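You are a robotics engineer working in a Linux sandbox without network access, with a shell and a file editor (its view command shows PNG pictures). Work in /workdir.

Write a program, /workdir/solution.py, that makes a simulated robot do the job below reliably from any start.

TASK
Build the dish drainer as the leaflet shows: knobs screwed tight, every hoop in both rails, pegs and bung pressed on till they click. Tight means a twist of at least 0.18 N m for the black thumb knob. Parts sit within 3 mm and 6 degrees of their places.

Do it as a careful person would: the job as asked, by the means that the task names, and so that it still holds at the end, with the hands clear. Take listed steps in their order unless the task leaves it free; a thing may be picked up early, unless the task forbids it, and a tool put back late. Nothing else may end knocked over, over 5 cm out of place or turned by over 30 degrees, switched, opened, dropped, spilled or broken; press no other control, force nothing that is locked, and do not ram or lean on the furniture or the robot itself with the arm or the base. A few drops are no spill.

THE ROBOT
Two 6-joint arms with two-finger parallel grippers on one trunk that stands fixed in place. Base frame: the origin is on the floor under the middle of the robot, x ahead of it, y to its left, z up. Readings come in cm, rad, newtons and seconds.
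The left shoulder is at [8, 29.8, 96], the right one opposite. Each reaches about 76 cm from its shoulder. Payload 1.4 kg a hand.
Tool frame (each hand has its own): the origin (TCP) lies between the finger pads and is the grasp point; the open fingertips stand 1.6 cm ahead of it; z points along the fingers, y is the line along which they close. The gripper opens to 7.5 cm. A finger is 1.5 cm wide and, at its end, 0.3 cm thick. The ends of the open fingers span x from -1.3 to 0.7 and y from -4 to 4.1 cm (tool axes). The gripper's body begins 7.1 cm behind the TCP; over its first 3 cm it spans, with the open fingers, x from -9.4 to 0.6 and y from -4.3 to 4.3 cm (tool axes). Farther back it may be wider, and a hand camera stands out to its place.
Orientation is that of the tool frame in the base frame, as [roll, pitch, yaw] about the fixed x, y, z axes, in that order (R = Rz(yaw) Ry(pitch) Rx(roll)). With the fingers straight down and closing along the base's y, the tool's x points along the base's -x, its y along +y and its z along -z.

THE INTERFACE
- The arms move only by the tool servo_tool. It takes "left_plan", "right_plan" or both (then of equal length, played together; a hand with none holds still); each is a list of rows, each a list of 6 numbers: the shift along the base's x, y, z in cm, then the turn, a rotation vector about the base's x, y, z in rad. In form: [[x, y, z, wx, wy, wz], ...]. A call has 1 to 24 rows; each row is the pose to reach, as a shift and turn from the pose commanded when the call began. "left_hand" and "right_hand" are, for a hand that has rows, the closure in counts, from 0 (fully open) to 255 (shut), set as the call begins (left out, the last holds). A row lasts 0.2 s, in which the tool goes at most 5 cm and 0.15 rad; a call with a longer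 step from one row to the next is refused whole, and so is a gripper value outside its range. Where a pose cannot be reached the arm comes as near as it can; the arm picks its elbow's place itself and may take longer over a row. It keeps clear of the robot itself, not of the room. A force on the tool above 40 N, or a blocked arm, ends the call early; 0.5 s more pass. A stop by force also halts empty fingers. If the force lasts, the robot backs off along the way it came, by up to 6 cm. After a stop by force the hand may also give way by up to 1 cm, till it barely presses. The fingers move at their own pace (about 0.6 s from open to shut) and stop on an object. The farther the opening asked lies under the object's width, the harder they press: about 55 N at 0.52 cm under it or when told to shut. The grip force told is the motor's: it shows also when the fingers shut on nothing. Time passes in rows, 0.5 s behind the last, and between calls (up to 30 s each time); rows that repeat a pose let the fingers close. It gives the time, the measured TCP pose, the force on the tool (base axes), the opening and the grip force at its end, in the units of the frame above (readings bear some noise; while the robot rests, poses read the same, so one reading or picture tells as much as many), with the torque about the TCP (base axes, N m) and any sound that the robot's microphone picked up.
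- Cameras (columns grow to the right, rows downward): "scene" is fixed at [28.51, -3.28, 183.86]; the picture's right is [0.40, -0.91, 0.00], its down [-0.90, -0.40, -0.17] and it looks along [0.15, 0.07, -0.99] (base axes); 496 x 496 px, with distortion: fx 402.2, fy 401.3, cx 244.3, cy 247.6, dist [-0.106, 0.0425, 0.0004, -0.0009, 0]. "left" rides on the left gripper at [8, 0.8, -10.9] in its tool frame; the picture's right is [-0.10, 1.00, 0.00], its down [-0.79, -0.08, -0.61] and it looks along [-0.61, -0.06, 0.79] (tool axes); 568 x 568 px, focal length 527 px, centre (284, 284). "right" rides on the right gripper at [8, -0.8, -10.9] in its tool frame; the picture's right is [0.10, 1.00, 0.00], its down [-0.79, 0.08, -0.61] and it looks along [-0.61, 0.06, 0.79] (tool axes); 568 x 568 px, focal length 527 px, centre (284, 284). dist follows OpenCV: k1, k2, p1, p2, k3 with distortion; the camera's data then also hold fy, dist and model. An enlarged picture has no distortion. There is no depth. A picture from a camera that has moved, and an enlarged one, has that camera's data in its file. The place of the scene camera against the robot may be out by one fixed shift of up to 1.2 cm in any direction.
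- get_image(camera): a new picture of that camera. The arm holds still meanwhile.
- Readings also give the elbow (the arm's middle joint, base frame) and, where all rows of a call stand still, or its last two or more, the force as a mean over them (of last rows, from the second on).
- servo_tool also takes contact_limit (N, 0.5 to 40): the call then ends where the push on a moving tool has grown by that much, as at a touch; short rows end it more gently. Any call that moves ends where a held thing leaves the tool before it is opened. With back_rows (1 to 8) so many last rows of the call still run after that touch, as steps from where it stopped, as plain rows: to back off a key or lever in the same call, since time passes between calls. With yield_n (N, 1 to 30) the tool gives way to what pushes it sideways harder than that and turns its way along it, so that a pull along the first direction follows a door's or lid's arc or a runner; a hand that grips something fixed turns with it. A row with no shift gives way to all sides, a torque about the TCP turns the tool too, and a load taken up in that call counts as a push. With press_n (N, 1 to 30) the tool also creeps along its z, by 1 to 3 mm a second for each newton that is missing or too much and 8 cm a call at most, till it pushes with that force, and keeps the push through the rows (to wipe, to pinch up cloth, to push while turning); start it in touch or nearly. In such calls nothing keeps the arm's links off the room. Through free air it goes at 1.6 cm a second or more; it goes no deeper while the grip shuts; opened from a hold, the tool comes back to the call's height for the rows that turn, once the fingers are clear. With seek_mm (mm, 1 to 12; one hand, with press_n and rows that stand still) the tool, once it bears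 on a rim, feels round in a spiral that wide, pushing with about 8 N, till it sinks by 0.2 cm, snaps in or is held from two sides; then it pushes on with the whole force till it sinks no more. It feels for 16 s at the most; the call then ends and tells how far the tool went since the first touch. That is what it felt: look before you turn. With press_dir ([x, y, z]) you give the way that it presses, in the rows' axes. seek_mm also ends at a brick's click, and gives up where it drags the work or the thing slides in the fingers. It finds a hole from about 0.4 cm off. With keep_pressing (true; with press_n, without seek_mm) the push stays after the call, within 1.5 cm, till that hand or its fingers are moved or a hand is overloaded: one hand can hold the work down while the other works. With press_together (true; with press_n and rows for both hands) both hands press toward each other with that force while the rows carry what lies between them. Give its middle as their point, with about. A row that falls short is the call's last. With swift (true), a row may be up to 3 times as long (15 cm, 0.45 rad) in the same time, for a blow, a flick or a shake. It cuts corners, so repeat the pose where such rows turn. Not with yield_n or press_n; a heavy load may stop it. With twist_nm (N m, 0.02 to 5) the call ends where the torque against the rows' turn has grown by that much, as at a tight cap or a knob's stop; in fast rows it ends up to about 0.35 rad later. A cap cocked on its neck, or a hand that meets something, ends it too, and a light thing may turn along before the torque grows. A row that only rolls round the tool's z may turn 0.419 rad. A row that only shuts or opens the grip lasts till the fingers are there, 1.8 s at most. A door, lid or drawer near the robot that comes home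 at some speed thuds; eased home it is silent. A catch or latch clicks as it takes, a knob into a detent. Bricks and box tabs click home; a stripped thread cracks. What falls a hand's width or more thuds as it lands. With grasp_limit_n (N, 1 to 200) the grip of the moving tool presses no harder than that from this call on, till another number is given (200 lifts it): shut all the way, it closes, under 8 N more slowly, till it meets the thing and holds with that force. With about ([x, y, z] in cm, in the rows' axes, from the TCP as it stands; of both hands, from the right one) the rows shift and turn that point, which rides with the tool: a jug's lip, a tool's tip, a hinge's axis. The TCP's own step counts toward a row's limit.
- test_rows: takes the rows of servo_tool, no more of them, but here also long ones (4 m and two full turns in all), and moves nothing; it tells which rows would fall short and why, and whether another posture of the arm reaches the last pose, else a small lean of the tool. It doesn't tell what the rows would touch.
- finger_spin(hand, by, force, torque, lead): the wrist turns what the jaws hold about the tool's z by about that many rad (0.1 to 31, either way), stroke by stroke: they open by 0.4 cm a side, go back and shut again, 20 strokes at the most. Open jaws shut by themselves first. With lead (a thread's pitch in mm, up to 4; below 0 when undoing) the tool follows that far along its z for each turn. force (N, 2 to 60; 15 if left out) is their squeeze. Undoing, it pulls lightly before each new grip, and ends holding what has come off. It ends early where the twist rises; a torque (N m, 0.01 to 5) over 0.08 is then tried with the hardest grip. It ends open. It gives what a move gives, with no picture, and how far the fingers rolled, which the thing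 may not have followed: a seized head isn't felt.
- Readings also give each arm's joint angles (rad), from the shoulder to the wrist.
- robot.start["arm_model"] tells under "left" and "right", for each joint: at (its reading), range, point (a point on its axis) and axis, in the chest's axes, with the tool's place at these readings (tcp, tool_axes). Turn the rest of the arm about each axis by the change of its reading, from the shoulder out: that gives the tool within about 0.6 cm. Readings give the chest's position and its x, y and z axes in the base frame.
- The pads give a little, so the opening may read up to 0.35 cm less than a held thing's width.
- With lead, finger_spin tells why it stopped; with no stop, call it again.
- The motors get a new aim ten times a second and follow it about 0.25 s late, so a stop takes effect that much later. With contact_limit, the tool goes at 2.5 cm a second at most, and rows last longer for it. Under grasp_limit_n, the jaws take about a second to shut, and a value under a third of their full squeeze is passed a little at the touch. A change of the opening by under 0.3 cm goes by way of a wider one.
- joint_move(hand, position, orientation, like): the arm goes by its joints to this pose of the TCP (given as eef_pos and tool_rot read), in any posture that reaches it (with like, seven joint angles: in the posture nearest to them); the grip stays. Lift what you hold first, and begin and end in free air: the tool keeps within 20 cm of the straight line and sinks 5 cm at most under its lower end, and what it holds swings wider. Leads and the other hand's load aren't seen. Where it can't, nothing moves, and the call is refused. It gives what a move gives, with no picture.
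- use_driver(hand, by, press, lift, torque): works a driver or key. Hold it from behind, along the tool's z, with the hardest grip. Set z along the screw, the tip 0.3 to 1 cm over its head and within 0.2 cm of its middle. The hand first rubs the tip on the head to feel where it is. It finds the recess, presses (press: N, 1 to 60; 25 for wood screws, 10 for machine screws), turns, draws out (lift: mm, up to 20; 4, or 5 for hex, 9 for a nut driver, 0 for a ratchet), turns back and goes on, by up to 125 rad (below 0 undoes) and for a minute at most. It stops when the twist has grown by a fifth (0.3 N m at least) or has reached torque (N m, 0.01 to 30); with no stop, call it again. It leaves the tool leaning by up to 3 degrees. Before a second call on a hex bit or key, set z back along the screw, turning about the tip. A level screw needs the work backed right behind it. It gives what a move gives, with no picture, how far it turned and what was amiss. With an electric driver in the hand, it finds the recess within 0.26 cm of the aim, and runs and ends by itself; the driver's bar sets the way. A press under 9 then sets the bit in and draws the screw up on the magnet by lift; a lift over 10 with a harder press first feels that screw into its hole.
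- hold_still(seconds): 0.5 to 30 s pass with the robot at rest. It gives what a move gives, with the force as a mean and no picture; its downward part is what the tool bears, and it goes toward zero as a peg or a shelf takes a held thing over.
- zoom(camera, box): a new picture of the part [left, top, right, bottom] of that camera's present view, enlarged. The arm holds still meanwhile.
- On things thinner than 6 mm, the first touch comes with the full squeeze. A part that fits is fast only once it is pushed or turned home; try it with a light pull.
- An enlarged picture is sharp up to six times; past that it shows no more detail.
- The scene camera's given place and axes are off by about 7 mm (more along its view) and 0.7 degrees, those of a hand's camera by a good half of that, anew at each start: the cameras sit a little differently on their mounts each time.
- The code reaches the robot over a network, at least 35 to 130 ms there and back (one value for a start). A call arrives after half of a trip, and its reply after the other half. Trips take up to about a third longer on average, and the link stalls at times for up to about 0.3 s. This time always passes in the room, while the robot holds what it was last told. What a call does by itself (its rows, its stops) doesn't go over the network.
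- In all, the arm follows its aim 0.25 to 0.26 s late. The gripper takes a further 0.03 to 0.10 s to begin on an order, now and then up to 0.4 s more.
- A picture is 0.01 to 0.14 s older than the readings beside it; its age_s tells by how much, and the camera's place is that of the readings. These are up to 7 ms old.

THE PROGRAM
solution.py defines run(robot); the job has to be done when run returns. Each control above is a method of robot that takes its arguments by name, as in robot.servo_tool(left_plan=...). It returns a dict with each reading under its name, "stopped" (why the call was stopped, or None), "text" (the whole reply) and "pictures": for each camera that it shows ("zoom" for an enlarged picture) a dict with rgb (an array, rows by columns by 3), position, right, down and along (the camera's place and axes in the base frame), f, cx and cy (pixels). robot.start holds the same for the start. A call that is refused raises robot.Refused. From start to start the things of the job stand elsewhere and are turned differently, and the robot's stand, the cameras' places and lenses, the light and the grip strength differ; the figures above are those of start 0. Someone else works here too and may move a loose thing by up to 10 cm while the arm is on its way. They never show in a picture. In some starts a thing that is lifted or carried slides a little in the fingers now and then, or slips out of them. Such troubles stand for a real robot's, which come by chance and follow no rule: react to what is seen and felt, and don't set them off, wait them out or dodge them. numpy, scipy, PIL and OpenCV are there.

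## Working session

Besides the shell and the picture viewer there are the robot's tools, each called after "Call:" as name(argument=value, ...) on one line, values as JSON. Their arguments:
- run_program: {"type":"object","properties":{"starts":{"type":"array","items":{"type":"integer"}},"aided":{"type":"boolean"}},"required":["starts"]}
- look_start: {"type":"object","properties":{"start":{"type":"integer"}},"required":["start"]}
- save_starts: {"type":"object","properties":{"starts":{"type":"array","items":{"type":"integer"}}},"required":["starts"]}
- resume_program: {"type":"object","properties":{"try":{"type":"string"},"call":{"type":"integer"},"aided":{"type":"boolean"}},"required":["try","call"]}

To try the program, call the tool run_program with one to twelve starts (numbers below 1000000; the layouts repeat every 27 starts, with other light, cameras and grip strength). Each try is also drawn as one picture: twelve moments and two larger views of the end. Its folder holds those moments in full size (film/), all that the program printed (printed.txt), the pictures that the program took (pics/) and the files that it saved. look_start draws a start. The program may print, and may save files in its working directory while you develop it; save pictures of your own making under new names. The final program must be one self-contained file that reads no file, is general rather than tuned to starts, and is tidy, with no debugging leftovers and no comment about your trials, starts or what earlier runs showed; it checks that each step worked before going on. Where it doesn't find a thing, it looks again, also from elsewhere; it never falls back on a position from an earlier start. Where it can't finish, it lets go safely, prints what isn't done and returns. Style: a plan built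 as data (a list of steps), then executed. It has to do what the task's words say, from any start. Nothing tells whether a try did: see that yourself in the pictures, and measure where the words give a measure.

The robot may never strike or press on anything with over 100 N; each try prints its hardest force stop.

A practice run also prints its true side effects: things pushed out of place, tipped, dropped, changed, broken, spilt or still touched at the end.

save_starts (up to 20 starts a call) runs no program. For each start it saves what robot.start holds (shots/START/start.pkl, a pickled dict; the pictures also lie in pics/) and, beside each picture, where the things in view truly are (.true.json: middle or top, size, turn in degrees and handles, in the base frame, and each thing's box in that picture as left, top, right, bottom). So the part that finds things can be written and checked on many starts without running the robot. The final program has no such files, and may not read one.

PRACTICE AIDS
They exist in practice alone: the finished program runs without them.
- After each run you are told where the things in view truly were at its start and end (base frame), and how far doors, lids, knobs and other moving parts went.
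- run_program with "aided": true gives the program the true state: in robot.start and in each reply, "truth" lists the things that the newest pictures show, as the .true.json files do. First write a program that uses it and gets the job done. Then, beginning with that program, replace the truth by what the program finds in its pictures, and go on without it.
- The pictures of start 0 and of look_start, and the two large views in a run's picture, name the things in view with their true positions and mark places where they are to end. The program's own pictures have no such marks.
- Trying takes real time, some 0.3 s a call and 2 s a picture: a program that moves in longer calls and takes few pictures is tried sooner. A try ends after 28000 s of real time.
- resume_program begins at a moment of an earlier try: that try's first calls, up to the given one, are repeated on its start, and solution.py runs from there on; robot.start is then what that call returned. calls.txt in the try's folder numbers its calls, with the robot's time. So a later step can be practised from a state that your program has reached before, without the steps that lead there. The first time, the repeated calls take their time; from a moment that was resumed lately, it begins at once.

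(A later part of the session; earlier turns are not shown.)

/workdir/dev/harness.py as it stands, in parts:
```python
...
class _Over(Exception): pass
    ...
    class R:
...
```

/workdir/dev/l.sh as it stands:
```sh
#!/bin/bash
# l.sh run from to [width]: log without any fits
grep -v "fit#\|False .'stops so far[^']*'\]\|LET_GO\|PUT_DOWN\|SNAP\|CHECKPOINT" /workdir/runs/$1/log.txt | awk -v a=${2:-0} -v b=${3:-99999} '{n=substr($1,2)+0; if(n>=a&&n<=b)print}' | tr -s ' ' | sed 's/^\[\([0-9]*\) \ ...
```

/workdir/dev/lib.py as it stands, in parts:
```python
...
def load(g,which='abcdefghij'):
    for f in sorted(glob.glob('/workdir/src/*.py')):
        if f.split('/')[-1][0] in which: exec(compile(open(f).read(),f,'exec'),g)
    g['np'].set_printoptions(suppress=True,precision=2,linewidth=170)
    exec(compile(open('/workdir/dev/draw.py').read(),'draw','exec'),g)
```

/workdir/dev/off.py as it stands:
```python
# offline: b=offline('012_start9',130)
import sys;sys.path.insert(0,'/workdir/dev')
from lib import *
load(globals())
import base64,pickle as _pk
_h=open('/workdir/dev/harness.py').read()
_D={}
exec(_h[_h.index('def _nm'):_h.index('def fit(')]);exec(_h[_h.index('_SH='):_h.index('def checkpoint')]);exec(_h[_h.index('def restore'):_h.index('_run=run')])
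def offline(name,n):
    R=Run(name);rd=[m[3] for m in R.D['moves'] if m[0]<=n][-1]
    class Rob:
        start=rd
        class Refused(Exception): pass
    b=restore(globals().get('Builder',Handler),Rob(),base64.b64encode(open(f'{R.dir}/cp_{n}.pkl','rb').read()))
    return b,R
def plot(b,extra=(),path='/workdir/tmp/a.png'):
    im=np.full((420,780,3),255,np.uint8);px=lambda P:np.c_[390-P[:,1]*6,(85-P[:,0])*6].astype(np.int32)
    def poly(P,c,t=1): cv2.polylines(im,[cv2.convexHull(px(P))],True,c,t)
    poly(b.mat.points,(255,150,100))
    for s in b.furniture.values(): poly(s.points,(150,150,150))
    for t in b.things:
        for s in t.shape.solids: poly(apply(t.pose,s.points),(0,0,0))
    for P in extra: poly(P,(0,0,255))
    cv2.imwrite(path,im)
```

```bash
cd /workdir; cat > tmp/t2.py <<'E'
import pickle,numpy as np,sys,glob
from scipy.spatial.transform import Rotation as Ro
np.set_printoptions(suppress=True,precision=2,linewidth=200)
for d in sorted(glob.glob(f'runs/029*')):
    D=pickle.load(open(d+'/log.pkl','rb'));S={};M={m[0]:m for m in D['moves']}
    for c,p,t in D.get('truth',[]):
        b=[x for x in t if x['name']=='drainer base']
        if not b: continue
        b=b[0];a=np.radians(b['yaw']+90);R=np.array([[np.cos(a),np.sin(a)],[-np.sin(a),np.cos(a)]])
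        for x in t:
            if x['name']=='wire hoop' and abs(x['centre'][2]-80.4)<.15:
                q=R@(np.array(x['centre'][:2])-b['centre'][:2])
                k=round((q[1]+2)/3)
                if 0<=k<6 and abs(q[0])<1: S.setdefault(k,[]).append((c,x['tilt'],round(q[1]+2-3*k,2),R))
    for k in sorted(S):
        (c,t0,o0,R),(c1,t1,o1,_)=S[k][:2]
        if c1!=c+4 or c-1 not in M or c+1 not in M: continue
        P=[np.array(M[i][3]['left_eef_pos']) for i in (c-1,c+1,c+2,c+3)]
        F=np.array(M[c-1][3]['left_contact_force'])
        zt=Ro.from_euler('xyz',M[c-1][3]['left_tool_rot']).as_matrix()[:,2]
        f=lambda v:np.r_[R@v[:2],v[2]]
        print(d[-2:],k,f'{t0}->{t1} off {o0:5.2f}->{o1:5.2f}','open',f(P[1]-P[0]),'jm',f(P[2]-P[1]),'F',f(F).round(1),'zt',f(zt)[1].round(2),M[c+1][3]['left_gripper_width'])
E
python tmp/t2.py
```

```text
55 0 0->1 off -0.01->-0.01 open [-0.05  0.08 -0.14] jm [0.01 0.01 0.04] F [-0.4  0.9  5.2] zt -0.33 1.47
55 1 0->1 off -0.00-> 0.10 open [-0.    0.09 -0.17] jm [0.   0.   0.02] F [-6.3  1.6  4.5] zt -0.35 1.48
55 2 1->1 off -0.00->-0.00 open [-0.05 -0.04 -0.18] jm [ 0.   -0.01  0.04] F [-2.3  0.5  7. ] zt -0.34 1.48
55 3 0->2 off -0.09-> 0.11 open [-0.04  0.04 -0.05] jm [0.   0.   0.02] F [0.4 0.4 5.5] zt -0.34 1.51
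55 4 1->3 off  0.01-> 0.21 open [-0.11 -0.02 -0.33] jm [-0.    0.01  0.01] F [1.  0.8 6.5] zt -0.33 1.51
55 5 1->1 off -0.09->-0.09 open [-0.07  0.01 -0.18] jm [0.01 0.   0.01] F [-5.1 -1.4  6.2] zt -0.33 1.45
57 0 1->0 off  0.00-> 0.00 open [0.05 0.01 0.08] jm [0. 0. 0.] F [-5.   2.2  5.2] zt -0.36 1.47
57 1 0->0 off  0.10-> 0.10 open [ 0.05 -0.04  0.07] jm [0.01 0.02 0.  ] F [-4.7  2.1  6.5] zt -0.35 1.5
57 2 0->3 off  0.10->-0.10 open [ 0.   -0.06  0.1 ] jm [0. 0. 0.] F [ 2.4 -0.3  5.7] zt -0.38 1.48
57 3 1->3 off  0.10-> 0.30 open [ 0.   -0.05  0.08] jm [0. 0. 0.] F [-2.3  1.3  5.2] zt -0.35 1.51
57 4 0->1 off  0.10->-0.00 open [ 0.02 -0.03  0.05] jm [0. 0. 0.] F [ 0.8 -0.6  5.5] zt -0.36 1.48
57 5 0->2 off -0.00->-0.10 open [ 0.02 -0.02  0.05] jm [0. 0. 0.] F [1.4 0.1 5.8] zt -0.35 1.49
59 0 1->1 off  0.03-> 0.07 open [-0.06 -0.09 -0.35] jm [-0.    0.01  0.  ] F [2.2 0.4 6.7] zt -0.38 1.5
59 1 0->1 off  0.04-> 0.04 open [-0.02 -0.02 -0.22] jm [ 0.01 -0.01  0.05] F [1.3 0.5 7.3] zt -0.39 1.46
59 2 1->4 off -0.04->-0.27 open [-0.07  0.01 -0.18] jm [0.03 0.04 0.04] F [ 2.  -0.4  6.3] zt -0.4 1.49
59 3 1->1 off  0.06-> 0.06 open [-0.05  0.01 -0.18] jm [-0.02  0.02  0.03] F [0.1 0.5 6. ] zt -0.37 1.48
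59 4 1->3 off -0.03->-0.25 open [-0.11 -0.05 -0.18] jm [0.   0.   0.03] F [2.9 0.9 6.5] zt -0.38 1.48
59 5 1->3 off -0.02->-0.24 open [-0.    0.06 -0.09] jm [-0.   -0.02  0.04] F [-4.4  0.5  5.6] zt -0.39 1.48
60 0 1->1 off -0.01-> 0.19 open [-0.01  0.02 -0.04] jm [ 0.01 -0.01  0.04] F [ 6.5 -3.7  3.9] zt -0.41 1.49
60 1 1->1 off  0.02-> 0.12 open [ 0.03  0.05 -0.14] jm [0.02 0.01 0.04] F [ 2.4 -0.7  4.3] zt -0.4 1.5
60 2 1->1 off  0.04-> 0.13 open [ 0.06 -0.01 -0.27] jm [-0.1   0.05 -0.03] F [1.2 0.7 5.6] zt -0.41 1.49
60 3 1->2 off  0.07-> 0.16 open [ 0.04  0.05 -0.17] jm [0.   0.01 0.04] F [ 4.6 -0.8  5.5] zt -0.43 1.49
60 4 1->2 off -0.00-> 0.18 open [-0.04  0.05 -0.12] jm [0.   0.01 0.03] F [0.3 0.5 5.1] zt -0.4 1.5
60 5 1->2 off  0.01-> 0.21 open [ 0.    0.01 -0.17] jm [0.   0.   0.03] F [3.  0.5 6.3] zt -0.43 1.5
61 0 0->0 off  0.00-> 0.00 open [ 0.   -0.05  0.07] jm [-0.01  0.    0.01] F [-1.4  1.3  4.3] zt -0.38 1.48
61 1 0->1 off  0.00-> 0.00 open [ 0.04 -0.05  0.13] jm [0. 0. 0.] F [ 1.3 -0.3  6.4] zt -0.38 1.47
61 2 1->1 off  0.00-> 0.10 open [ 0.03 -0.02  0.08] jm [ 0.   -0.01  0.01] F [-5.   2.8  4.7] zt -0.36 1.48
61 3 1->1 off  0.10-> 0.10 open [ 0.06 -0.02  0.08] jm [0. 0. 0.] F [ 2.3 -0.6  6. ] zt -0.36 1.48
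61 4 1->0 off  0.00-> 0.00 open [ 0.07 -0.05  0.1 ] jm [0. 0. 0.] F [-1.5  1.1  6.2] zt -0.36 1.5
61 5 1->0 off  0.00-> 0.00 open [0.02 0.03 0.05] jm [0.01 0.01 0.01] F [-1.8  1.2  3.5] zt -0.34 1.53
62 0 0->0 off -0.00-> 0.10 open [ 0.03  0.09 -0.22] jm [0.03 0.01 0.04] F [ 6.1 -2.3  7.6] zt -0.39 1.48
62 1 0->0 off  0.10-> 0.10 open [-0.08  0.08 -0.2 ] jm [0.   0.   0.04] F [ 3.  -0.7  5.2] zt -0.4 1.5
62 2 1->1 off -0.00-> 0.10 open [ 0.03  0.05 -0.2 ] jm [0.01 0.01 0.03] F [2.3 0.3 5.4] zt -0.39 1.48
62 3 1->1 off  0.01-> 0.11 open [-0.06  0.05 -0.21] jm [0.01 0.   0.03] F [0.9 0.7 6.6] zt -0.37 1.5
62 4 0->2 off  0.01-> 0.21 open [-0.05  0.01 -0.13] jm [0.01 0.01 0.03] F [-3.8  1.2  5. ] zt -0.38 1.49
64 0 1->0 off  0.09-> 0.10 open [0.01 0.   0.05] jm [0.04 0.   0.  ] F [-3.3  1.   3.7] zt -0.36 1.49
64 1 1->0 off  0.09-> 0.10 open [ 0.04 -0.05 -0.11] jm [-0.    0.01  0.03] F [2.1 0.  4.7] zt -0.36 1.47
64 2 0->1 off  0.00-> 0.00 open [0.08 0.04 0.1 ] jm [0.01 0.01 0.  ] F [2.8 1.1 8.3] zt -0.35 1.48
64 3 0->1 off  0.00-> 0.11 open [ 0.02 -0.05  0.09] jm [0. 0. 0.] F [3.2 0.8 7.5] zt -0.35 1.5
64 4 0->1 off  0.01-> 0.02 open [-0.01 -0.01  0.05] jm [0. 0. 0.] F [-0.1  0.5  4.9] zt -0.35 1.48
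64 5 0->1 off  0.02-> 0.12 open [0.03 0.02 0.07] jm [0. 0. 0.] F [3.7 0.4 5.7] zt -0.34 1.52
65 0 1->2 off -0.02->-0.11 open [ 0.02 -0.03 -0.2 ] jm [0.   0.   0.02] F [ 4.9 -1.1  6.2] zt -0.37 1.53
65 1 1->2 off -0.01-> 0.20 open [-0.06  0.   -0.09] jm [ 0.   -0.01  0.02] F [2.2 0.  5.3] zt -0.37 1.51
65 2 1->2 off  0.01-> 0.22 open [-0.07 -0.02 -0.17] jm [-0.01  0.01  0.01] F [ 1.1 -0.2  7.3] zt -0.35 1.49
65 3 1->2 off  0.03-> 0.24 open [-0.09 -0.05 -0.19] jm [0.01 0.02 0.02] F [-2.2  0.6  6.5] zt -0.36 1.49
65 4 1->2 off  0.05-> 0.26 open [-0.11  0.01 -0.17] jm [-0.01  0.02 -0.01] F [-2.5  0.5  4.5] zt -0.36 1.5
65 5 1->2 off -0.03-> 0.17 open [-0.11  0.04 -0.16] jm [-0.01 -0.    0.01] F [-4.3  0.7  4.3] zt -0.37 1.49
67 0 0->1 off -0.01->-0.01 open [ 0.06  0.15 -0.19] jm [0.02 0.   0.04] F [ 8.1 -3.5  6.3] zt -0.42 1.48
67 1 1->1 off  0.10-> 0.10 open [-0.04 -0.   -0.12] jm [0.01 0.   0.05] F [-4.7  2.3  3.8] zt -0.42 1.48
67 2 1->1 off  0.02-> 0.02 open [-0.01  0.07 -0.25] jm [0.   0.   0.05] F [-0.2  1.2  6.4] zt -0.41 1.49
67 3 1->0 off  0.03-> 0.03 open [-0.01  0.09 -0.12] jm [0.01 0.   0.04] F [0.4 0.7 5.7] zt -0.42 1.48
67 4 1->1 off  0.05-> 0.06 open [ 0.04 -0.04 -0.11] jm [-0.02  0.01  0.02] F [2.2 0.7 7. ] zt -0.4 1.48
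67 5 1->2 off -0.03->-0.13 open [ 0.02  0.1  -0.07] jm [0.   0.   0.04] F [4.2 0.1 5.1] zt -0.39 1.49
69 0 1->1 off -0.01->-0.00 open [ 0.01 -0.03  0.05] jm [-0.01 -0.    0.  ] F [2.5 0.4 5.3] zt -0.38 1.51
69 1 0->0 off  0.10-> 0.10 open [ 0.02 -0.03  0.04] jm [0.   0.   0.01] F [ 2.5 -0.7  5.2] zt -0.39 1.5
69 2 1->1 off  0.10-> 0.10 open [0.04 0.02 0.09] jm [0. 0. 0.] F [0.7 0.3 7.3] zt -0.35 1.5
69 3 1->1 off  0.01-> 0.01 open [ 0.01 -0.03  0.05] jm [0. 0. 0.] F [3.5 0.1 4.3] zt -0.38 1.5
69 4 0->1 off  0.01-> 0.11 open [0.05 0.03 0.07] jm [0. 0. 0.] F [1.1 0.6 5.3] zt -0.36 1.5
69 5 0->1 off  0.01->-0.09 open [ 0.02 -0.02  0.05] jm [0. 0. 0.] F [1.5 1.5 5.5] zt -0.37 1.5
```

```bash
cd /workdir; for s in 61 56 59 64 55; do echo "--- $s"; bash dev/l.sh 029_start$s 0 9999 200 | grep -B3 -A6 "REPLY.*left the tool" | cut -c1-200; done; cat dev/mv.py
```

```text
--- 61
150 p52 EXAMINE rail@[31.28 11.02 73.42] T0
154 p53 SET_ASIDE rail@[31.16 10.91 73.52] T1 
154 p53 GRASP rail@[31.16 10.91 73.52] T1 move(left c=3.3 g=0.25 z0=[-0.01 -0.13 -0.99] to [42. 57. 72.77] x1=[-0.99 -0.01 -0.13])
163 p55 REPLY servo_tool True ['stopped in row 1 (left hand): the held thing left the tool']
163 p55 TROUBLE in put_down the left arm was stopped: stopped in row 1 (left hand): the held thing left the tool
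163 p55 RECOVER
164 p55 CHECK_BASE
169 p56 EXAMINE rail@[31.31 10.97 73.5] T1
174 p57 EXAMINE rail@[31.33 10.71 73.46] T0
176 p58 SET_ASIDE rail@[31.29 10.81 73.54] T1 
--- 56
272 p80 EXAMINE rail@[52.47 47.91 74.15] T0
277 p81 GRASP rail@[52.44 48.1 73.7] T1 move(left c=4.6 g=0.75 z0=[0.38 0.02 -0.92] to [50.32 -1.43 75.33] x1=[0.04 0.92 -0.38])
288 p84 sight [-0.19 -0.9 4.98 -0.18 -0.9 5.68] hold [-0.16 0.02 0.15 0.08 -0.36 0.18] F [10.7 -8. -1.5] 0.06 
289 p84 REPLY servo_tool True ['stopped in row 8 (left hand): the held thing left the tool']
289 p84 RECOVER
290 p84 CHECK_BASE
295 p85 EXAMINE rail@[51.15 -1.32 75.84] T1
299 p87 EXAMINE rail@[49.97 -1.16 76.29] T88
305 p90 SET_ASIDE rail@[50.05 -1.21 76.35] T88 
305 p90 GRASP rail@[50.05 -1.21 76.35] T88 move(right c=7.3 g=2.25 z0=[-0.02 0.14 -0.99] to [68.41 -8.99 75.42] x1=[0.11 0.99 -0.08])
314 p92 REPLY servo_tool True ['stopped in row 1 (right hand): the held thing left the tool']
314 p92 TROUBLE in put_down the right arm was stopped: stopped in row 1 (right hand): the held thing left the tool
314 p92 RECOVER
315 p92 CHECK_BASE
319 p93 EXAMINE rail@[49.65 -1.33 76.55] T88
324 p95 EXAMINE rail@[50.29 -1.31 76.3] T86
329 p97 SET_ASIDE rail@[49.98 -1.14 76.3] T88 
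--- 59
259 p75 EXAMINE rail@[42.13 52.55 72.69] T0
265 p77 GRASP rail@[42.03 52.4 72.6] T0 move(left c=2.7 g=0.00 z0=[0. -0. -1.] to [33.38 2.7 73.95] x1=[0.04 1. -0.])
276 p80 sight [0.24 0.01 6.27 0.24 -0.27 6.18] hold [0.12 -0.01 0.17 -0.01 0.32 -0.06] F [0.7 -1.1 0.5] 0.07 
277 p80 REPLY servo_tool True ['stopped in row 9 (left hand): the held thing left the tool']
277 p80 RECOVER
278 p80 CHECK_BASE
283 p81 EXAMINE rail@[33.24 2.72 73.92] T0
297 p84 EXAMINE rail@[33.12 3.86 74.53] T0
302 p86 GRASP rail@[32.97 2.76 75.84] T5 move(left c=2.6 g=0.00 z0=[0.09 0.01 -1.] to [33.43 2.82 73.95] x1=[0.05 1. -0.])
313 p89 RECOVER
--- 64
194 p67 EXAMINE rail@[31.81 15.68 73.49] T1
196 p68 SET_ASIDE rail@[31.93 15.4 73.6] T1 
196 p68 GRASP rail@[31.93 15.4 73.6] T1 move(left c=3.2 g=0.50 z0=[0.02 -0.26 -0.97] to [49.52 56.99 72.86] x1=[-0.97 0.01 -0.26])
206 p70 REPLY servo_tool True ['stopped in row 1 (left hand): the held thing left the tool']
206 p70 TROUBLE in put_down the left arm was stopped: stopped in row 1 (left hand): the held thing left the tool
206 p70 RECOVER
207 p70 CHECK_BASE
211 p71 EXAMINE rail@[32.07 15.57 73.59] T1
213 p72 EXAMINE rail@[31.91 15.39 73.7] T1
215 p73 SET_ASIDE rail@[32.08 15.54 73.63] T0 
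--- 55
546 p138 ===== mount rail 2
546 p138 EXAMINE rail@[51.9 56.82 73.1] T1
553 p140 GRASP rail@[51.92 57.03 73.17] T2 move(left c=3.6 g=0.75 z0=[0.38 0.04 -0.92] to [35.24 17.82 74.69] x1=[0.02 0.92 -0.38])
563 p142 REPLY servo_tool True ['heard: thud', 'stopped in row 8 (left hand): the held thing left the tool']
563 p142 RECOVER
564 p142 CHECK_BASE
568 p143 EXAMINE rail@[34.91 18.14 74.82] T1
573 p145 EXAMINE rail@[38.82 16.74 74.59] T2
575 p146 GRASP rail@[38.89 16.95 74.66] T1 move(left c=2.7 g=0.00 z0=[0.01 0. -1.] to [35.15 18.21 74.69] x1=[0.02 1. -0.])
586 p149 sight [-0.2 0.17 5.84 -0.19 -0.19 5.82] hold [-0.24 0.02 0.17 0. -0.67 0.09] F [6.1 -2.6 -2.9] 0.02 
# mv.py run side from to
import pickle,sys
D=pickle.load(open(f'/workdir/runs/{sys.argv[1]}/log.pkl','rb'));s=sys.argv[2]
for m in D['moves']:
    if int(sys.argv[3])<=m[0]<=int(sys.argv[4]): r=m[3];print(m[0],m[1][:5],m[2] if m[1]!='joint_move' else '',r['time_s'],r[s+'_eef_pos'],r[s+'_tool_rot'],'w',r[s+'_gripper_width'],r[s+'_grasp_force'],'F',r[s+'_contact_force'],r.get('heard',''),'STOP' if r['stopped'] else '')
```

```bash
cd /workdir; python dev/mv.py 029_start61 left 160 163; python dev/mv.py 029_start56 left 283 289;  python dev/mv.py 029_start56 right 311 314; python dev/mv.py 029_start59 left 271 277; python dev/mv.py 029_start64 left 203 206; python dev/mv.py 029_start55 left 559 563; grep -c "thud" runs/029*/log.txt
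```

```text
160 servo {} 361.9 [31.54, 11.08, 76.73] [-3.112, 0.126, 1.548] w 4.38 0.0 F [-4.2, 2.8, 2.1]  
161 servo {'left_hand': 255} 363.1 [31.62, 11.0, 76.72] [-3.117, 0.126, 1.548] w 2.36 56.4 F [2.4, -1.0, 3.0]  
162 servo {} 364.9 [31.74, 10.83, 80.94] [-3.121, 0.129, 1.544] w 0.0 39.5 F [1.2, 0.9, -3.3]  
163 servo {} 365.9 [31.53, 11.02, 81.18] [-3.11, 0.122, 1.546] w 0.0 39.3 F [-0.6, 0.4, 1.3]  STOP
283 servo {} 667.6 [50.22, 48.39, 76.03] [3.133, 0.409, -3.114] w 4.43 0.0 F [-6.4, -2.0, 2.8]  
284 servo {'left_hand': 255} 668.8 [50.26, 48.43, 76.03] [3.134, 0.409, -3.114] w 2.34 50.4 F [-8.0, -3.1, 2.6]  
285 servo {} 670.6 [50.19, 48.42, 80.14] [3.134, 0.407, -3.112] w 2.34 51.2 F [0.2, -0.6, -4.3]  
286 servo {} 676.2 [47.67, -0.87, 83.11] [-3.119, 0.385, 1.565] w 2.34 51.5 F [12.3, -8.2, -2.0]  
287 servo {} 677.2 [47.83, -0.86, 83.06] [-3.124, 0.391, 1.562] w 2.34 50.6 F [10.7, -8.0, -1.5]  
289 servo {} 679.9 [48.82, -0.97, 82.45] [3.134, 0.414, 1.56] w 0.0 37.7 F [-8.3, 3.7, -0.2]  STOP
311 servo {} 736.4 [46.94, -4.65, 78.28] [3.075, 0.152, -1.653] w 3.98 0.0 F [-0.3, 0.5, 2.9]  
312 servo {'right_hand': 255} 737.6 [46.86, -4.67, 78.14] [3.073, 0.154, -1.653] w 1.92 51.0 F [8.8, 5.6, 3.0]  
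313 servo {} 739.5 [46.98, -4.62, 82.23] [3.079, 0.155, -1.651] w 0.0 39.7 F [1.1, 0.6, -3.8]  
314 servo {} 740.5 [46.76, -4.77, 82.27] [3.07, 0.148, -1.653] w 0.0 39.1 F [6.0, 3.0, 0.4]  STOP
271 servo {} 593.3 [41.88, 56.0, 76.13] [3.119, 0.068, -3.114] w 4.45 0.1 F [-1.2, -0.9, 3.5]  
272 servo {'left_hand': 255} 594.5 [41.92, 55.99, 76.12] [3.119, 0.067, -3.115] w 2.39 55.2 F [-4.8, -2.9, 4.0]  
273 servo {} 596.4 [42.08, 56.08, 80.17] [3.119, 0.07, -3.116] w 2.39 54.7 F [0.6, 0.5, -4.5]  
274 servo {} 601.9 [35.02, 5.43, 90.51] [3.115, 0.056, 1.65] w 2.39 54.9 F [6.1, -5.6, -0.2]  
275 servo {} 603.9 [33.0, 3.84, 83.74] [3.105, 0.059, 1.566] w 2.39 55.6 F [0.7, -1.1, 0.5]  
277 servo {} 607.1 [32.98, 3.96, 81.87] [3.105, 0.061, 1.564] w 0.03 42.4 F [-0.3, 0.8, 1.3]  STOP
203 servo {} 459.6 [31.15, 15.95, 76.89] [3.106, 0.255, 1.605] w 4.4 0.0 F [-2.3, 0.8, 2.9]  
204 servo {'left_hand': 255} 460.8 [31.28, 15.97, 76.87] [3.107, 0.258, 1.606] w 2.31 58.1 F [1.9, -1.1, 0.5]  
205 servo {} 462.5 [31.55, 15.75, 81.27] [3.098, 0.264, 1.6] w 0.01 42.3 F [-0.1, 0.3, -5.0]  
206 servo {} 463.3 [31.29, 15.88, 81.4] [3.11, 0.255, 1.604] w 0.01 41.6 F [-0.1, 0.8, 3.2]  STOP
559 servo {} 1167.9 [53.19, 56.3, 75.84] [3.068, 0.358, 3.095] w 4.39 0.1 F [-9.2, -5.7, 1.5]  
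560 servo {'left_hand': 255} 1169.1 [53.46, 56.44, 75.97] [3.066, 0.365, 3.093] w 2.35 51.6 F [-10.9, -7.2, 1.4]  
561 servo {} 1171.1 [53.43, 56.41, 79.91] [3.068, 0.361, 3.093] w 2.35 51.9 F [1.4, -1.1, -5.8]  
562 servo {} 1176.7 [41.64, 15.96, 96.26] [3.047, 0.377, 1.486] w 2.35 52.3 F [-1.2, -0.2, 1.4]  
563 servo {} 1178.8 [36.15, 18.0, 83.46] [-3.126, 0.349, 1.52] w 0.0 39.9 F [5.7, -2.2, -0.9] thud STOP
runs/029_start55/log.txt:1
runs/029_start56/log.txt:0
runs/029_start57/log.txt:0
runs/029_start59/log.txt:0
runs/029_start60/log.txt:0
runs/029_start61/log.txt:0
runs/029_start62/log.txt:0
runs/029_start64/log.txt:0
runs/029_start65/log.txt:0
runs/029_start67/log.txt:0
runs/029_start69/log.txt:0
runs/029_start70/log.txt:0
```

```bash
cd /workdir; bash dev/l.sh 029_start55 0 546 175 | sed -n '/mount rail 1/,$p' | awk 'NR<26 || /GRASP|TROUBLE|EXAM|STOW/' | head -50; bash dev/l.sh 029_start55 525 546 175
```

```text
315 p84 ===== mount rail 1
315 p84 EXAMINE rail@[46.38 55.4 73.49] T0
319 p86 SET_ASIDE rail@[51.9 56.82 73.1] T1 
319 p86 -> False
319 p86 EXAMINE rail@[46.34 59.84 73.46] T0
323 p88 SET_ASIDE rail@[46.46 60.27 73.22] T1 
323 p88 GRASP rail@[46.46 60.27 73.22] T1 move(left c=13.5 g=2.50 z0=[0.26 0.02 -0.97] to [53.98 21. 74.07] x1=[-0.01 0.97 -0.26])
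337 p91 -> True
337 p91 EXAMINE rail@[53.87 21.12 74.26] T1
340 p92 GRASP rail@[54.07 21.3 73.87] T5 move(left c=3.2 g=0.00 z0=[0.08 -0. -1.] to [45.22 18.12 74.69] x1=[0.02 1. -0.])
350 p95 sight [-1.17 -0.25 5.98 -1.17 -0.19 6.03] hold [0.14 -0.01 0.24 -0.01 -0.17 -0.12] F [7.6 -2.6 -2.6] -0.05 
352 p96 sight [0.07 0.12 4.43 0.07 0.03 4.38] hold [0.13 -0.01 0.25 -0.01 -0.28 -0.19] F [-0.8 1.2 2.2] 0.0 
354 p96 ready [-0. 0.06 3.61 -0. -0.08 3.56]
355 p96 enter False [-0.03 -0.05 2.98 -0.03 -0.14 3.04] hold [0.13 -0.01 0.25 -0.01 -0.28 -0.19] F [3.2 -2.8 12.5] -0.07 
357 p97 sight [0.12 -0.09 4.35 0.12 -0.16 4.3] hold [0.13 -0.01 0.25 -0.01 -0.57 -0.26] F [0.4 -0.3 1.4] 0.0 
359 p97 ready [-0.03 0.03 3.59 -0.03 -0.03 3.58]
360 p97 enter False [-0.05 -0.08 3. -0.05 -0.1 3.] hold [0.13 -0.01 0.25 -0.01 -0.57 -0.26] F [1.9 -1.6 13.3] 0.02 
362 p98 sight [0.07 -0.08 4.43 0.07 -0.1 4.34] hold [0.12 -0.01 0.26 -0.01 -0.72 -0.31] F [-0.4 1.3 2.7] 0.02 
364 p98 ready [-0.14 -0.06 3.56 -0.14 -0.14 3.52]
365 p98 enter False [-0.21 -0. 3.01 -0.21 -0.08 2.97] hold [0.12 -0.01 0.26 -0.01 -0.72 -0.31] F [-2. -0.6 12.6] -0.02 
367 p99 sight [0.01 0. 4.42 0.01 0.02 4.29] hold [0.12 -0.01 0.26 -0.01 -0.86 -0.35] F [0. -0.1 2.] 0.01 
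369 p99 ready [0.19 -0.12 3.55 0.19 -0.06 3.46]
370 p99 enter False [0.15 -0.19 3.02 0.15 -0.14 3.03] hold [0.12 -0.01 0.26 -0.01 -0.86 -0.35] F [3.4 -2.1 12.1] -0.09 
372 p100 sight [0.09 -0.03 4.48 0.09 -0.02 4.38] hold [0.11 -0.01 0.26 -0.01 -1.03 -0.38] F [-0.8 0. 2.6] -0.01 
374 p100 ready [-0.31 0.01 3.66 -0.31 -0.13 3.56]
381 p101 STOW left
390 p103 EXAMINE rail@[54.72 20.99 74.22] T1
392 p104 GRASP rail@[54.85 21. 73.8] T0 move(left c=3.5 g=0.00 z0=[0.01 -0. -1.] to [45.15 17.89 74.69] x1=[0.02 1. -0.])
435 p113 STOW left
444 p115 EXAMINE rail@[54.84 21. 74.22] T1
446 p116 GRASP rail@[54.77 20.92 73.79] T1 move(left c=3.4 g=0.00 z0=[0.02 -0. -1.] to [45.22 17.82 74.69] x1=[0.03 1. -0.])
490 p125 STOW left
499 p127 EXAMINE rail@[54.71 20.97 74.12] T0
501 p128 GRASP rail@[54.81 20.86 73.8] T1 move(left c=3.4 g=0.00 z0=[0.02 -0. -1.] to [45.21 17.91 74.69] x1=[0.03 1. -0.])
546 p138 EXAMINE rail@[51.9 56.82 73.1] T1
525 p134 sight [0.13 -0.08 4.53 0.13 -0.09 4.34] hold [-0.24 -0. 0.24 -0.01 -0.5 -0.42] F [-0.8 0.3 2.] 0.04 
527 p134 ready [-0.09 0.07 3.71 -0.09 -0.08 3.53]
528 p134 enter False [-0.11 -0.04 3.02 -0.11 -0.15 2.88] hold [-0.24 -0. 0.24 -0.01 -0.5 -0.42] F [3.9 -2.9 11.3] 0.04 
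530 p135 sight [0.17 -0.1 4.44 0.18 -0.09 4.28] hold [-0.24 -0. 0.24 -0.01 -0.54 -0.43] F [0.7 1. 1.2] -0.06 
532 p135 ready [0.15 -0.06 3.71 0.15 -0.06 3.55]
533 p135 enter False [0.17 -0.02 3.01 0.17 -0.03 2.9] hold [-0.24 -0. 0.24 -0.01 -0.54 -0.43] F [5. -1.7 12.5] -0.03 
535 p136 sight [0.13 -0.07 4.45 0.13 -0.09 4.27] hold [-0.24 -0.01 0.24 -0.01 -0.62 -0.44] F [-0.6 -0.6 2.] -0.02 
537 p136 ready [-0.28 -0.14 3.61 -0.28 -0.13 3.48]
539 p136 enter True [-0.31 -0.02 1.76 -0.31 0.08 1.72] hold [-0.24 -0.01 0.24 -0.01 -0.62 -0.44] F [-1.3 -0.1 2.6] 0.03 
542 p137 sight [-0.21 -0.13 -0.02 -0.21 0. 0.07] hold [-0.24 -0.01 0.24 -0.01 -1.07 -0.45] F [-6.6 4.9 5.4] -0.11 
546 p138 INSPECT rail@[45.12 17.72 74.64] T1 v162
546 p138 -> [-0.09 -0.06 -0.15 0.57 -0.85 -0.26]
546 p138 ===== mount rail 2
546 p138 EXAMINE rail@[51.9 56.82 73.1] T1
```

```bash
cd /workdir; grep "p9[67] \|p137 " runs/029_start55/log.txt | grep "fit#" | cut -c1-170; cat dev/show.py
```

```text
[352 p96 787s]   fit#1423 check_hold rail s=0.81 n=141 at [45.23 17.22 79.08] d=[ 0.   -0.   -0.01 -0.11  0.    0.07]
[352 p96 787s]   fit#1424 check_hold rail s=0.84 n=140 at [45.23 17.2  79.05] d=[ 0.   -0.03 -0.04 -0.38  0.01  0.15]
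[352 p96 787s]   fit#1425 check_hold rail s=0.84 n=141 at [45.23 17.19 79.05] d=[ 0.   -0.04 -0.04 -0.43  0.01  0.2 ]
[352 p96 787s]   fit#1426 track_base Assembly s=0.79 n=38 at [40.01 11.94 74.04] d=[-0.1   0.21 -0.04  0.02 -0.15 -0.32]
[357 p97 795s]   fit#1427 check_hold rail s=0.80 n=140 at [45.08 17.28 78.99] d=[-0.   -0.    0.   -0.29  0.01  0.07]
[357 p97 795s]   fit#1428 check_hold rail s=0.84 n=141 at [45.08 17.25 78.96] d=[-0.   -0.03 -0.03 -0.65  0.02  0.15]
[357 p97 795s]   fit#1429 check_hold rail s=0.84 n=141 at [45.08 17.25 78.96] d=[ 0.   -0.04 -0.03 -0.71  0.02  0.2 ]
[357 p97 795s]   fit#1430 track_base Assembly s=0.76 n=35 at [40.06 12.04 74.05] d=[ 0.05  0.1  -0.01 -0.04 -0.1   0.01]
[542 p137 1131s]   fit#1586 check_hold rail s=0.88 n=139 at [45.14 17.75 74.68] d=[-0.   -0.    0.01 -0.45  0.02  0.01]
[542 p137 1131s]   fit#1587 check_hold rail s=0.90 n=140 at [45.14 17.72 74.66] d=[-0.   -0.03 -0.02 -0.84  0.03  0.04]
[542 p137 1131s]   fit#1588 check_hold rail s=0.90 n=141 at [45.14 17.72 74.66] d=[-0.   -0.03 -0.02 -0.85  0.03  0.05]
[542 p137 1131s]   fit#1589 track_base Assembly s=0.88 n=164 at [40.07 12.16 74.1 ] d=[-0.03 -0.04  0.02 -0.31  0.4  -0.01]
# show.py run cols size pic[:fit,fit] ...
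exec(open('/workdir/dev/off.py').read())
R=Run(sys.argv[1]);ims=[];n=int(sys.argv[3])
SH=dict(_SH,Assembly=Assembly([(BASE,np.eye(4))]+[(RAIL,s.pose) for s in SEATS[:2]]),MAT=MAT,LEAFLET=LEAFLET)
for a in sys.argv[4:]:
    p,*fs=a.replace(':',',').split(',');crop=p.endswith('c');p=p.rstrip('c')
    v=R.pic(int(p));it=[(SH[R.fits[int(k)]['shape']],R.fits[int(k)]['pose'],c) for k,c in zip(fs,[(255,0,0),(0,255,0),(255,0,255)])]
    ims.append(cv2.resize(overlay(v,it,text=a,scale=3 if crop else 1,crop=crop and n),(n,n),interpolation=cv2.INTER_AREA))
sheet(ims,int(sys.argv[2]))
```

```bash
cd /workdir; cat src/b_vision.py
```

```text
# ---------------------------------------------------------------- pictures

Fit = namedtuple("Fit", "pose information support count")


def camera_of(picture):
    axes = np.array([picture[name] for name in ("right", "down", "along")]).T
    return pose(picture["position"], Rotation.from_matrix(axes).as_matrix())


class View:
    """A picture with the pose of its camera and the robot's own bodies in it."""

    def __init__(self, picture, camera, hidden_by=(), balance=1.0):
        self.raw, self.balance = picture["rgb"], balance
        self.f = picture["f"]
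        self.centre = np.array([picture["cx"], picture["cy"]]) - 0.5
        self.size = np.array(self.raw.shape[1::-1])
        self.camera = camera
        self.hidden_by = list(hidden_by)
        self.cues = {}

    @cached_property
    def rgb(self):
        return cv2.GaussianBlur((self.raw * self.balance).astype(np.float32), (0, 0), 0.7)

    @property
    def eye(self):
        return self.camera[:3, 3]

    def depth(self, points):
        return (points - self.eye) @ self.camera[:3, 2]

    def project(self, points):
        local = (points - self.eye) @ self.camera[:3, :3]
        return local[..., :2] / np.maximum(local[..., 2:], 0.1) * self.f + self.centre

    def ray(self, pixels):
        flat = (np.asarray(pixels) - self.centre) / self.f
        return flat @ self.camera[:3, :2].T + self.camera[:3, 2]

    def at_height(self, pixels, z):
        ray = self.ray(pixels)
        return self.eye + ray * (z - self.eye[2]) / np.minimum(ray[..., 2:], -1e-3)

    def shows(self, points, border=3):
        pixels = self.project(points)
        return ((pixels > border) & (pixels < self.size - 1 - border)).all(-1)

    def cue(self, name):
        """A picture in which the named material is brighter than its surroundings."""
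        if name not in self.cues:
            r, g, b = cv2.split(np.log(self.rgb + 12))
            self.cues[name] = {
                "any": lambda: cv2.merge([r, g, b]),
                "light": lambda: (2 * r + g + b) / 4,
                "dark": lambda: -np.maximum(r, b),
                "wood": lambda: 0.8 * r - 0.6 * b,
                "teal": lambda: g - r - np.maximum(b - g, 0),
                "red": lambda: (r - g) / 2,
                "blue": lambda: (b - r) / 2,
                "grey": lambda: -abs(r - b) / 2,
            }[name]()
        return self.cues[name]

    def colours(self, points):
        u, v = np.clip(self.project(points).round().astype(int), 0, self.size - 1).T
        return self.rgb[v, u]

    def whitening(self, points):
        """The gains that take the colour cast out of points that are known to be white."""
        seen = self.shows(points) & ~hidden(self.eye, points, self.hidden_by)
        white = np.median(self.colours(points[seen]), axis=0) if seen.any() else np.ones(3)
        return white.mean() / white

    def has_colour(self, name, points):
        """Whether the picture has the colour of the named material at each point."""
        r, g, b = np.log(self.colours(points) + 12).T
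        usual = np.log(np.median(self.rgb[:self.size[1] * 2 // 3:8, ::8].max(2)) + 12)
        return self.shows(points, 0) & {
            "wood": (r - b > 0.35) & (r - g < 0.55),
            "teal": (g - r > 0.35) & (b - g < 0.14),
            "red": r - g > 0.65,
            "black": (np.maximum(r, b) < usual - 0.3) & (abs(r - b) < 0.4),
            "steel": abs(r - b) < 0.35,
            None: True,
        }[name]

    def edge_maps(self, cue, reach):
        """For twelve directions, at half size: whether the cue falls that way within reach."""
        if (cue, reach) not in self.cues:
            image = cv2.GaussianBlur(self.cue(cue), (0, 0), 0.5 + reach / 12)
            du, dv = (cv2.Sobel(image, -1, *order).reshape(*image.shape[:2], -1) / -4
                      for order in ((1, 0), (0, 1)))
            maps = np.zeros((12, *(self.size[::-1] + 1) // 2), np.uint8)
            for k, (c, s, _) in enumerate(circle(1, 0, count=12).tolist()):
                fall, aside = du * c + dv * s, abs(du * s - dv * c).max(2)
                fall = np.maximum((abs(fall) if cue == "any" else fall).max(2) - 1.5 * aside, 0)
                weight = (255 * fall ** 2 / (fall ** 2 + 0.07 ** 2)).astype(np.uint8)
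                weight = cv2.dilate(weight, np.ones((2 * reach + 1,) * 2, np.uint8))
                maps[k, 1:-1, 1:-1] = cv2.blur(weight, (reach | 1,) * 2)[::2, ::2][1:-1, 1:-1]
            self.cues[cue, reach] = maps
        return self.cues[cue, reach]

    def unbounded(self):
        """The same camera with no border to its picture and nothing in its way."""
        wide = copy.copy(self)
        wide.centre, wide.size, wide.hidden_by = self.centre + 3000, self.size + 6000, []
        return wide

    def box_round(self, points, least=0):
        """The square part of the picture that shows the points."""
        pixels = self.project(np.asarray(points))
        side = min(max(np.ptp(pixels, axis=0).max(), least, self.size[0] / 6), self.size.min())
        corner = np.clip((pixels.min(0) + pixels.max(0) - side) / 2, 0, self.size - side).astype(int)
        return [*corner.tolist(), *(corner + int(side)).tolist()]

    def sample(self, image, pixels):
        pixels = pixels.astype(np.float32)
        return cv2.remap(image, pixels[..., 0], pixels[..., 1], cv2.INTER_LINEAR,
                         borderMode=cv2.BORDER_REPLICATE)

    def edges_near(self, cue, pixels, normals, span, keep=4):
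        """Offsets along each normal, and weights, of the edges where the cue falls."""
        line = pixels[:, None] + normals[:, None] * np.arange(-span - 2, span + 3)[:, None]
        side = normals[:, None, ::-1] * [1.2, -1.2]
        colour, value = (sum(self.sample(image, line + side * k) for k in (-1, 0, 1)) / 3
                         for image in (self.rgb, self.cue(cue)))
        slope = norm(colour[:, :-2] - colour[:, 2:], axis=2)
        left, mid, right = slope[:, :-2], slope[:, 1:-1], slope[:, 2:]
        offset = 0.5 * (left - right) / np.minimum(left - 2 * mid + right, -1e-6)
        offset = np.clip(offset, -1, 1) + np.arange(-span, span + 1)
        fall = value[:, 1:-3] - value[:, 3:-1]
        fall = norm(fall, axis=2) / 1.5 if cue == "any" else np.maximum(fall, 0)
        fall = fall * ((mid >= left) & (mid > right))
        weight = fall ** 2 / (fall ** 2 + 0.06 ** 2)
        weight *= fall / (maximum_filter1d(fall, 9, axis=1) + 1e-6)
        best = np.argsort(-weight, axis=1)[:, :keep]
        return np.take_along_axis(offset, best, 1), np.take_along_axis(weight, best, 1)


def hidden(eye, points, bodies, reach=1.0):
    """Which points are covered by bodies, given as (solid, pose, margin)."""
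    covered = np.zeros(len(points), bool)
    sight = unit(points - eye)
    for solid, T, margin in bodies:
        to_middle = apply(T, solid.middle) - eye
        off_line = to_middle @ to_middle - (sight @ to_middle) ** 2
        near = (off_line < (solid.radius + margin + 0.1) ** 2) & ~covered
        if near.any():
            back = inv(T)
            covered[near] = solid.crossed(apply(back, eye), apply(back, points[near]),
                                          margin, reach)
    return covered


def outline(view, points):
    """Samples of the outline of a convex set of points: places and outward normals."""
    points = points[view.depth(points) > 1.5]
    nothing = np.zeros((0, 3)), np.zeros((0, 2))
    if len(points) < 3:
        return nothing
    pixels = view.project(points)
    if (pixels.max(0) < 0).any() or (pixels.min(0) > view.size).any():
        return nothing
    first = cv2.convexHull(pixels.astype(np.float32), returnPoints=False).ravel()
    second = np.roll(first, -1)
    sides = pixels[second] - pixels[first]
    ends = np.r_[0, np.cumsum(norm(sides, axis=1))]
    count = int(2.5 * np.sqrt(ends[-1]) + ends[-1] / 30) + 1
    at = (np.arange(count) + 0.5) * ends[-1] / count
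    k = np.searchsorted(ends, at) - 1
    share = (at - ends[k]) / (ends[k + 1] - ends[k])
    a, b = points[first[k]], points[second[k]]
    share = share * view.depth(a) / (share * view.depth(a) + (1 - share) * view.depth(b))
    places = a + (b - a) * share[:, None]
    keep = view.shows(places)
    return places[keep], unit(sides[k][keep, ::-1] * [1, -1])


def edge_evidence(shape, T, frame, spread, views, bodies):
    """For each edge sample: pixels per unit of motion in frame, and the edges near it."""
    gains, offsets, weights = [np.zeros((0, 6))], [np.zeros((0, 4))], [np.zeros((0, 4))]
    for view in views:
        places, normals, cues = shape.visible_edges(T, view, bodies)
        pixels = view.project(places)
        slope = -(normals * (pixels - view.centre)).sum(1)
        push = np.c_[normals * view.f, slope] / view.depth(places)[:, None]
        push = push @ view.camera[:3, :3].T @ frame[:3, :3]
        gain = np.c_[push, np.cross(apply(inv(frame), places), push)]
        for cue in np.unique(cues):
            mine = cues == cue
            span = int(min(6 + 3 * np.median(norm(gain[mine] * spread, axis=1)), 110))
            offset, weight = view.edges_near(cue, pixels[mine], normals[mine], span)
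            gains.append(gain[mine])
            offsets.append(offset)
            weights.append(weight)
    return np.vstack(gains), np.vstack(offsets), np.vstack(weights)


def settle_on_edges(gains, offsets, weights, starts, widths, mean):
    """Pulls each start (in units of the prior) onto the edges; returns the best one."""
    x = starts
    outer = (gains[:, :, None] * gains[:, None]).reshape(-1, 36)
    for width in widths:
        miss = offsets - (x @ gains.T)[..., None]
        match = weights * np.exp(-0.5 * (miss / width) ** 2)
        share = match / (match.sum(2, keepdims=True) + 0.2) / (2.5 * width) ** 2
        information = (share.sum(2) @ outer).reshape(-1, 6, 6)
        pull = (share * offsets).sum(2) @ gains + mean
        x = np.linalg.solve(information + np.eye(6), pull[..., None])[..., 0]
    best = np.argmax(match.max(2).sum(1) - ((x - mean) ** 2).sum(1))
    return x[best], information[best], match[best].max(1).mean()


def fit(shape, guess, views, spread, bodies=(), frame=None):
    """Moves a shape from a guess onto the edges in the views.

    spread says how far the guess may be off, along and about the axes of frame
    (by default the world's axes at the shape's origin). The support of the result
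    is the share of the expected edges that the pictures confirm.
    """
    frame = pose(guess[:3, 3]) if frame is None else frame
    spread = np.array(spread, float) * [1, 1, 1, DEG, DEG, DEG]
    total, T = np.zeros(6), guess
    for scale in (1.0, 0.15, 0.0, 0.0):
        gains, offsets, weights = edge_evidence(shape, T, frame, spread * scale, views, bodies)
        if len(gains) < 12:
            return Fit(guess, np.zeros((6, 6)), 0.0, len(gains))
        gains = gains * spread
        starts = np.zeros((1, 6))
        if scale:
            starts = np.r_[starts, np.random.default_rng(0).normal(0, 1.2 * scale, (47, 6))]
        widest = max(2.0, 0.5 * scale * np.median(norm(gains, axis=1)))
        widths = np.r_[np.geomspace(widest, 1.0, 9), 1.0]
        x, information, support = settle_on_edges(gains, offsets, weights, starts, widths, -total)
        total += x
        step = x * spread
        T = frame @ pose(step[:3], rot(step[3:])) @ inv(frame) @ T
        frame = frame @ pose(step[:3])
    return Fit(T, information / np.outer(spread, spread), support, len(gains))


def search(shape, view, stances, places, slack, keep=4):
    """The poses, of all stances at all places, whose edges the view confirms best.

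    A stance is a pose that is shifted by a place; edges may be off by slack.
    """
    middle = places[norm(places - places.mean(0), axis=1).argmin()]
    reach = int(np.clip(round(slack * view.f / view.depth(middle)), 1, 24))
    bare = view.unbounded()
    shifts = ((places - middle) @ view.camera[:3, :3]).astype(np.float32)
    found = []
    for stance in stances:
        points, normals, cues = shape.visible_edges(pose(middle) @ stance, bare, [])
        if len(points) < 12:
            continue
        points = ((points - view.eye) @ view.camera[:3, :3]).astype(np.float32)
        ways = np.round(np.arctan2(normals[:, 1], normals[:, 0]) * 6 / np.pi).astype(int) % 12
        tried = np.arange(len(places))
        for count, survivors in ((24, 80), (200, 12)):
            chosen = np.zeros(len(points), bool)
            chosen[np.linspace(0, len(points) - 1, count).astype(int)] = True
            scores = np.zeros(len(tried))
            for cue in np.unique(cues[chosen]):
                mine = chosen & (cues == cue)
                local = points[mine] + shifts[tried, None]
                pixels = local[..., :2] / np.maximum(local[..., 2:], 1) * view.f + view.centre
                u, v = np.moveaxis((np.clip(pixels + 1, 0, view.size - 1) / 2).astype(int), -1, 0)
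                scores += view.edge_maps(cue, reach)[ways[mine], v, u].sum(1) / (255 * chosen.sum())
            best = np.argsort(-scores)[:survivors]
            tried, scores = tried[best], scores[best]
        found += [(score, k, stance) for score, k in zip(scores, tried)]
    poses = []
    for _, k, stance in sorted(found, key=lambda entry: -entry[0])[:300]:
        T = pose(places[k]) @ stance
        steps = (change(T, other) for other in poses)
        if len(poses) < keep and all(norm(s[:3]) > 4 * slack or norm(s[3:]) > 0.7 for s in steps):
            poses.append(T)
    return poses
```

```bash
cd /workdir; python dev/show.py 029_start55 2 568 96:1423,1426 137:1586,1589
```

```text
(no output)
```

View /workdir/tmp/a.png

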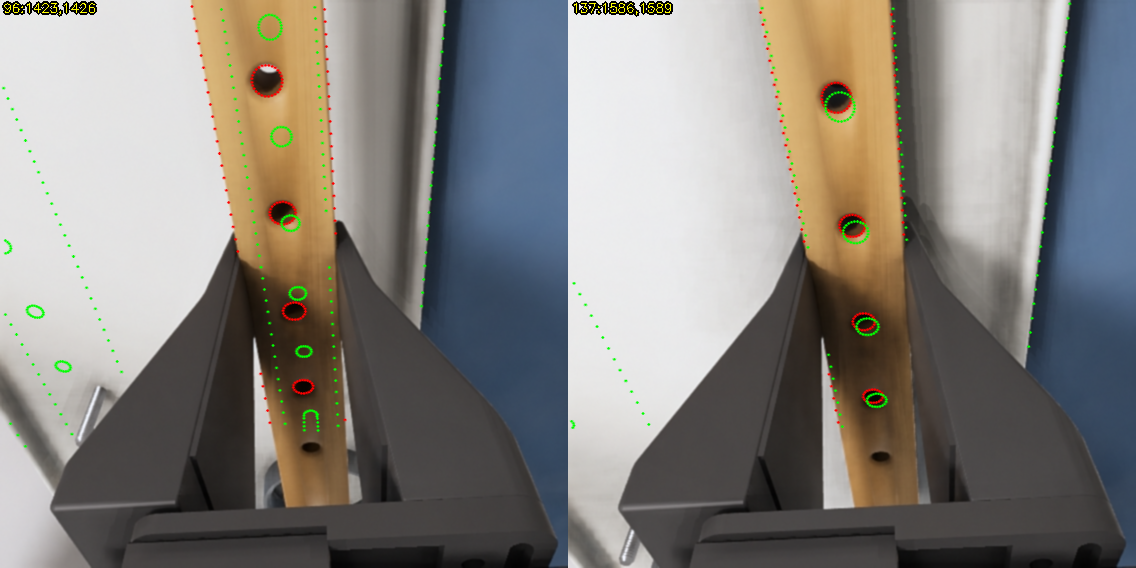

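```bash
cd /workdir; cat dev/enters.py | head -30; python dev/enters.py 029 | tail -40; python dev/bias.py 029 | tail -30
```

```text
import sys,glob,re,collections,numpy as np
S=collections.defaultdict(list)
for f in sorted(glob.glob(f'/workdir/runs/{sys.argv[1]}_*/log.txt')):
    for l in open(f):
        if '=====' in l: part=l.split('===== ')[1].split()[1]
        if ' ready ' in l: r=np.array(re.findall(r'ready \[(.*?)\]',l)[0].split(),float).reshape(-1,3)
        if ' enter ' in l: S[part].append((np.linalg.norm(r[:,:2],axis=1).max(),'True' in l))
for p,v in S.items():
    v=np.array(v);print(p,len(v),' '.join(f"<{b}:{int(v[(v[:,0]>=a)&(v[:,0]<b),1].sum())}/{((v[:,0]>=a)&(v[:,0]<b)).sum()}" for a,b in zip([0,.1,.15,.2,.25,.3,.4],[.1,.15,.2,.25,.3,.4,9])))
rail 43 <0.1:12/17 <0.15:4/10 <0.2:2/6 <0.25:0/2 <0.3:0/2 <0.4:2/6 <9:0/0
knob 41 <0.1:36/37 <0.15:3/3 <0.2:1/1 <0.25:0/0 <0.3:0/0 <0.4:0/0 <9:0/0
bung 11 <0.1:8/8 <0.15:3/3 <0.2:0/0 <0.25:0/0 <0.3:0/0 <0.4:0/0 <9:0/0
hoop 62 <0.1:19/19 <0.15:18/18 <0.2:14/15 <0.25:6/7 <0.3:2/2 <0.4:1/1 <9:0/0
cup 11 <0.1:7/7 <0.15:2/2 <0.2:0/0 <0.25:1/1 <0.3:0/1 <0.4:0/0 <9:0/0
divider 10 <0.1:6/6 <0.15:2/2 <0.2:2/2 <0.25:0/0 <0.3:0/0 <0.4:0/0 <9:0/0
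peg 27 <0.1:21/21 <0.15:4/4 <0.2:2/2 <0.25:0/0 <0.3:0/0 <0.4:0/0 <9:0/0
bung  seated 0 11 [0.07 0.02 0.02] [0.1  0.05 0.08]
bung right ready 0 11 [ 0.01 -0.02  1.34] [0.04 0.07 0.04]
cup  seated 0 10 [ 0.03 -0.01 -0.04] [0.05 0.02 0.03]
cup right ready 0 10 [-0.07  0.05  1.65] [0.08 0.04 0.04]
cup right ready 1 1 [-0.21  0.08  1.47] [0. 0. 0.]
cup right stuck 0 1 [ 0.2  -0.1   0.94] [0. 0. 0.]
divider  seated 0 9 [ 0.02 -0.02  0.05] [0.06 0.07 0.05]
divider right ready 0 10 [-0.05 -0.02  8.17] [0.05 0.07 0.07]
hoop  seated 0 60 [-0.05  0.04 -0.04 -0.05  0.03 -0.02] [0.06 0.04 0.07 0.06 0.06 0.08]
hoop left ready 0 60 [-0.06  0.01  2.43] [0.09 0.1  0.09]
hoop left ready 1 2 [-0.14  0.02  2.46] [0.07 0.01 0.09]
hoop left stuck 0 2 [ 0.07 -0.34  1.75] [0.2  0.23 0.04]
knob  seated 0 40 [-0.   0.   0.6] [0.04 0.04 0.06]
knob left ready 0 28 [ 0.01 -0.01  1.56] [0.05 0.04 0.05]
knob left ready 1 1 [-0.01 -0.1   1.68] [0. 0. 0.]
knob left stuck 0 1 [0.01 0.   0.85] [0. 0. 0.]
knob right ready 0 12 [-0.    0.02  1.6 ] [0.03 0.04 0.06]
peg  seated 0 27 [ 0.02  0.03 -0.1 ] [0.1  0.06 0.08]
peg right ready 0 27 [-0.02 -0.01  1.84] [0.06 0.05 0.05]
rail  seated 0 20 [ 0.01 -0.02 -0.11  0.01  0.01 -0.13] [0.07 0.04 0.06 0.07 0.03 0.09]
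rail left ready 0 23 [-0.02  0.01  3.54] [0.09 0.05 0.06]
rail left ready 1 20 [-0.05 -0.04  3.55] [0.07 0.2  0.06]
rail left stuck 0 23 [-0.05 -0.04  3.01] [0.07 0.18 0.04]
```

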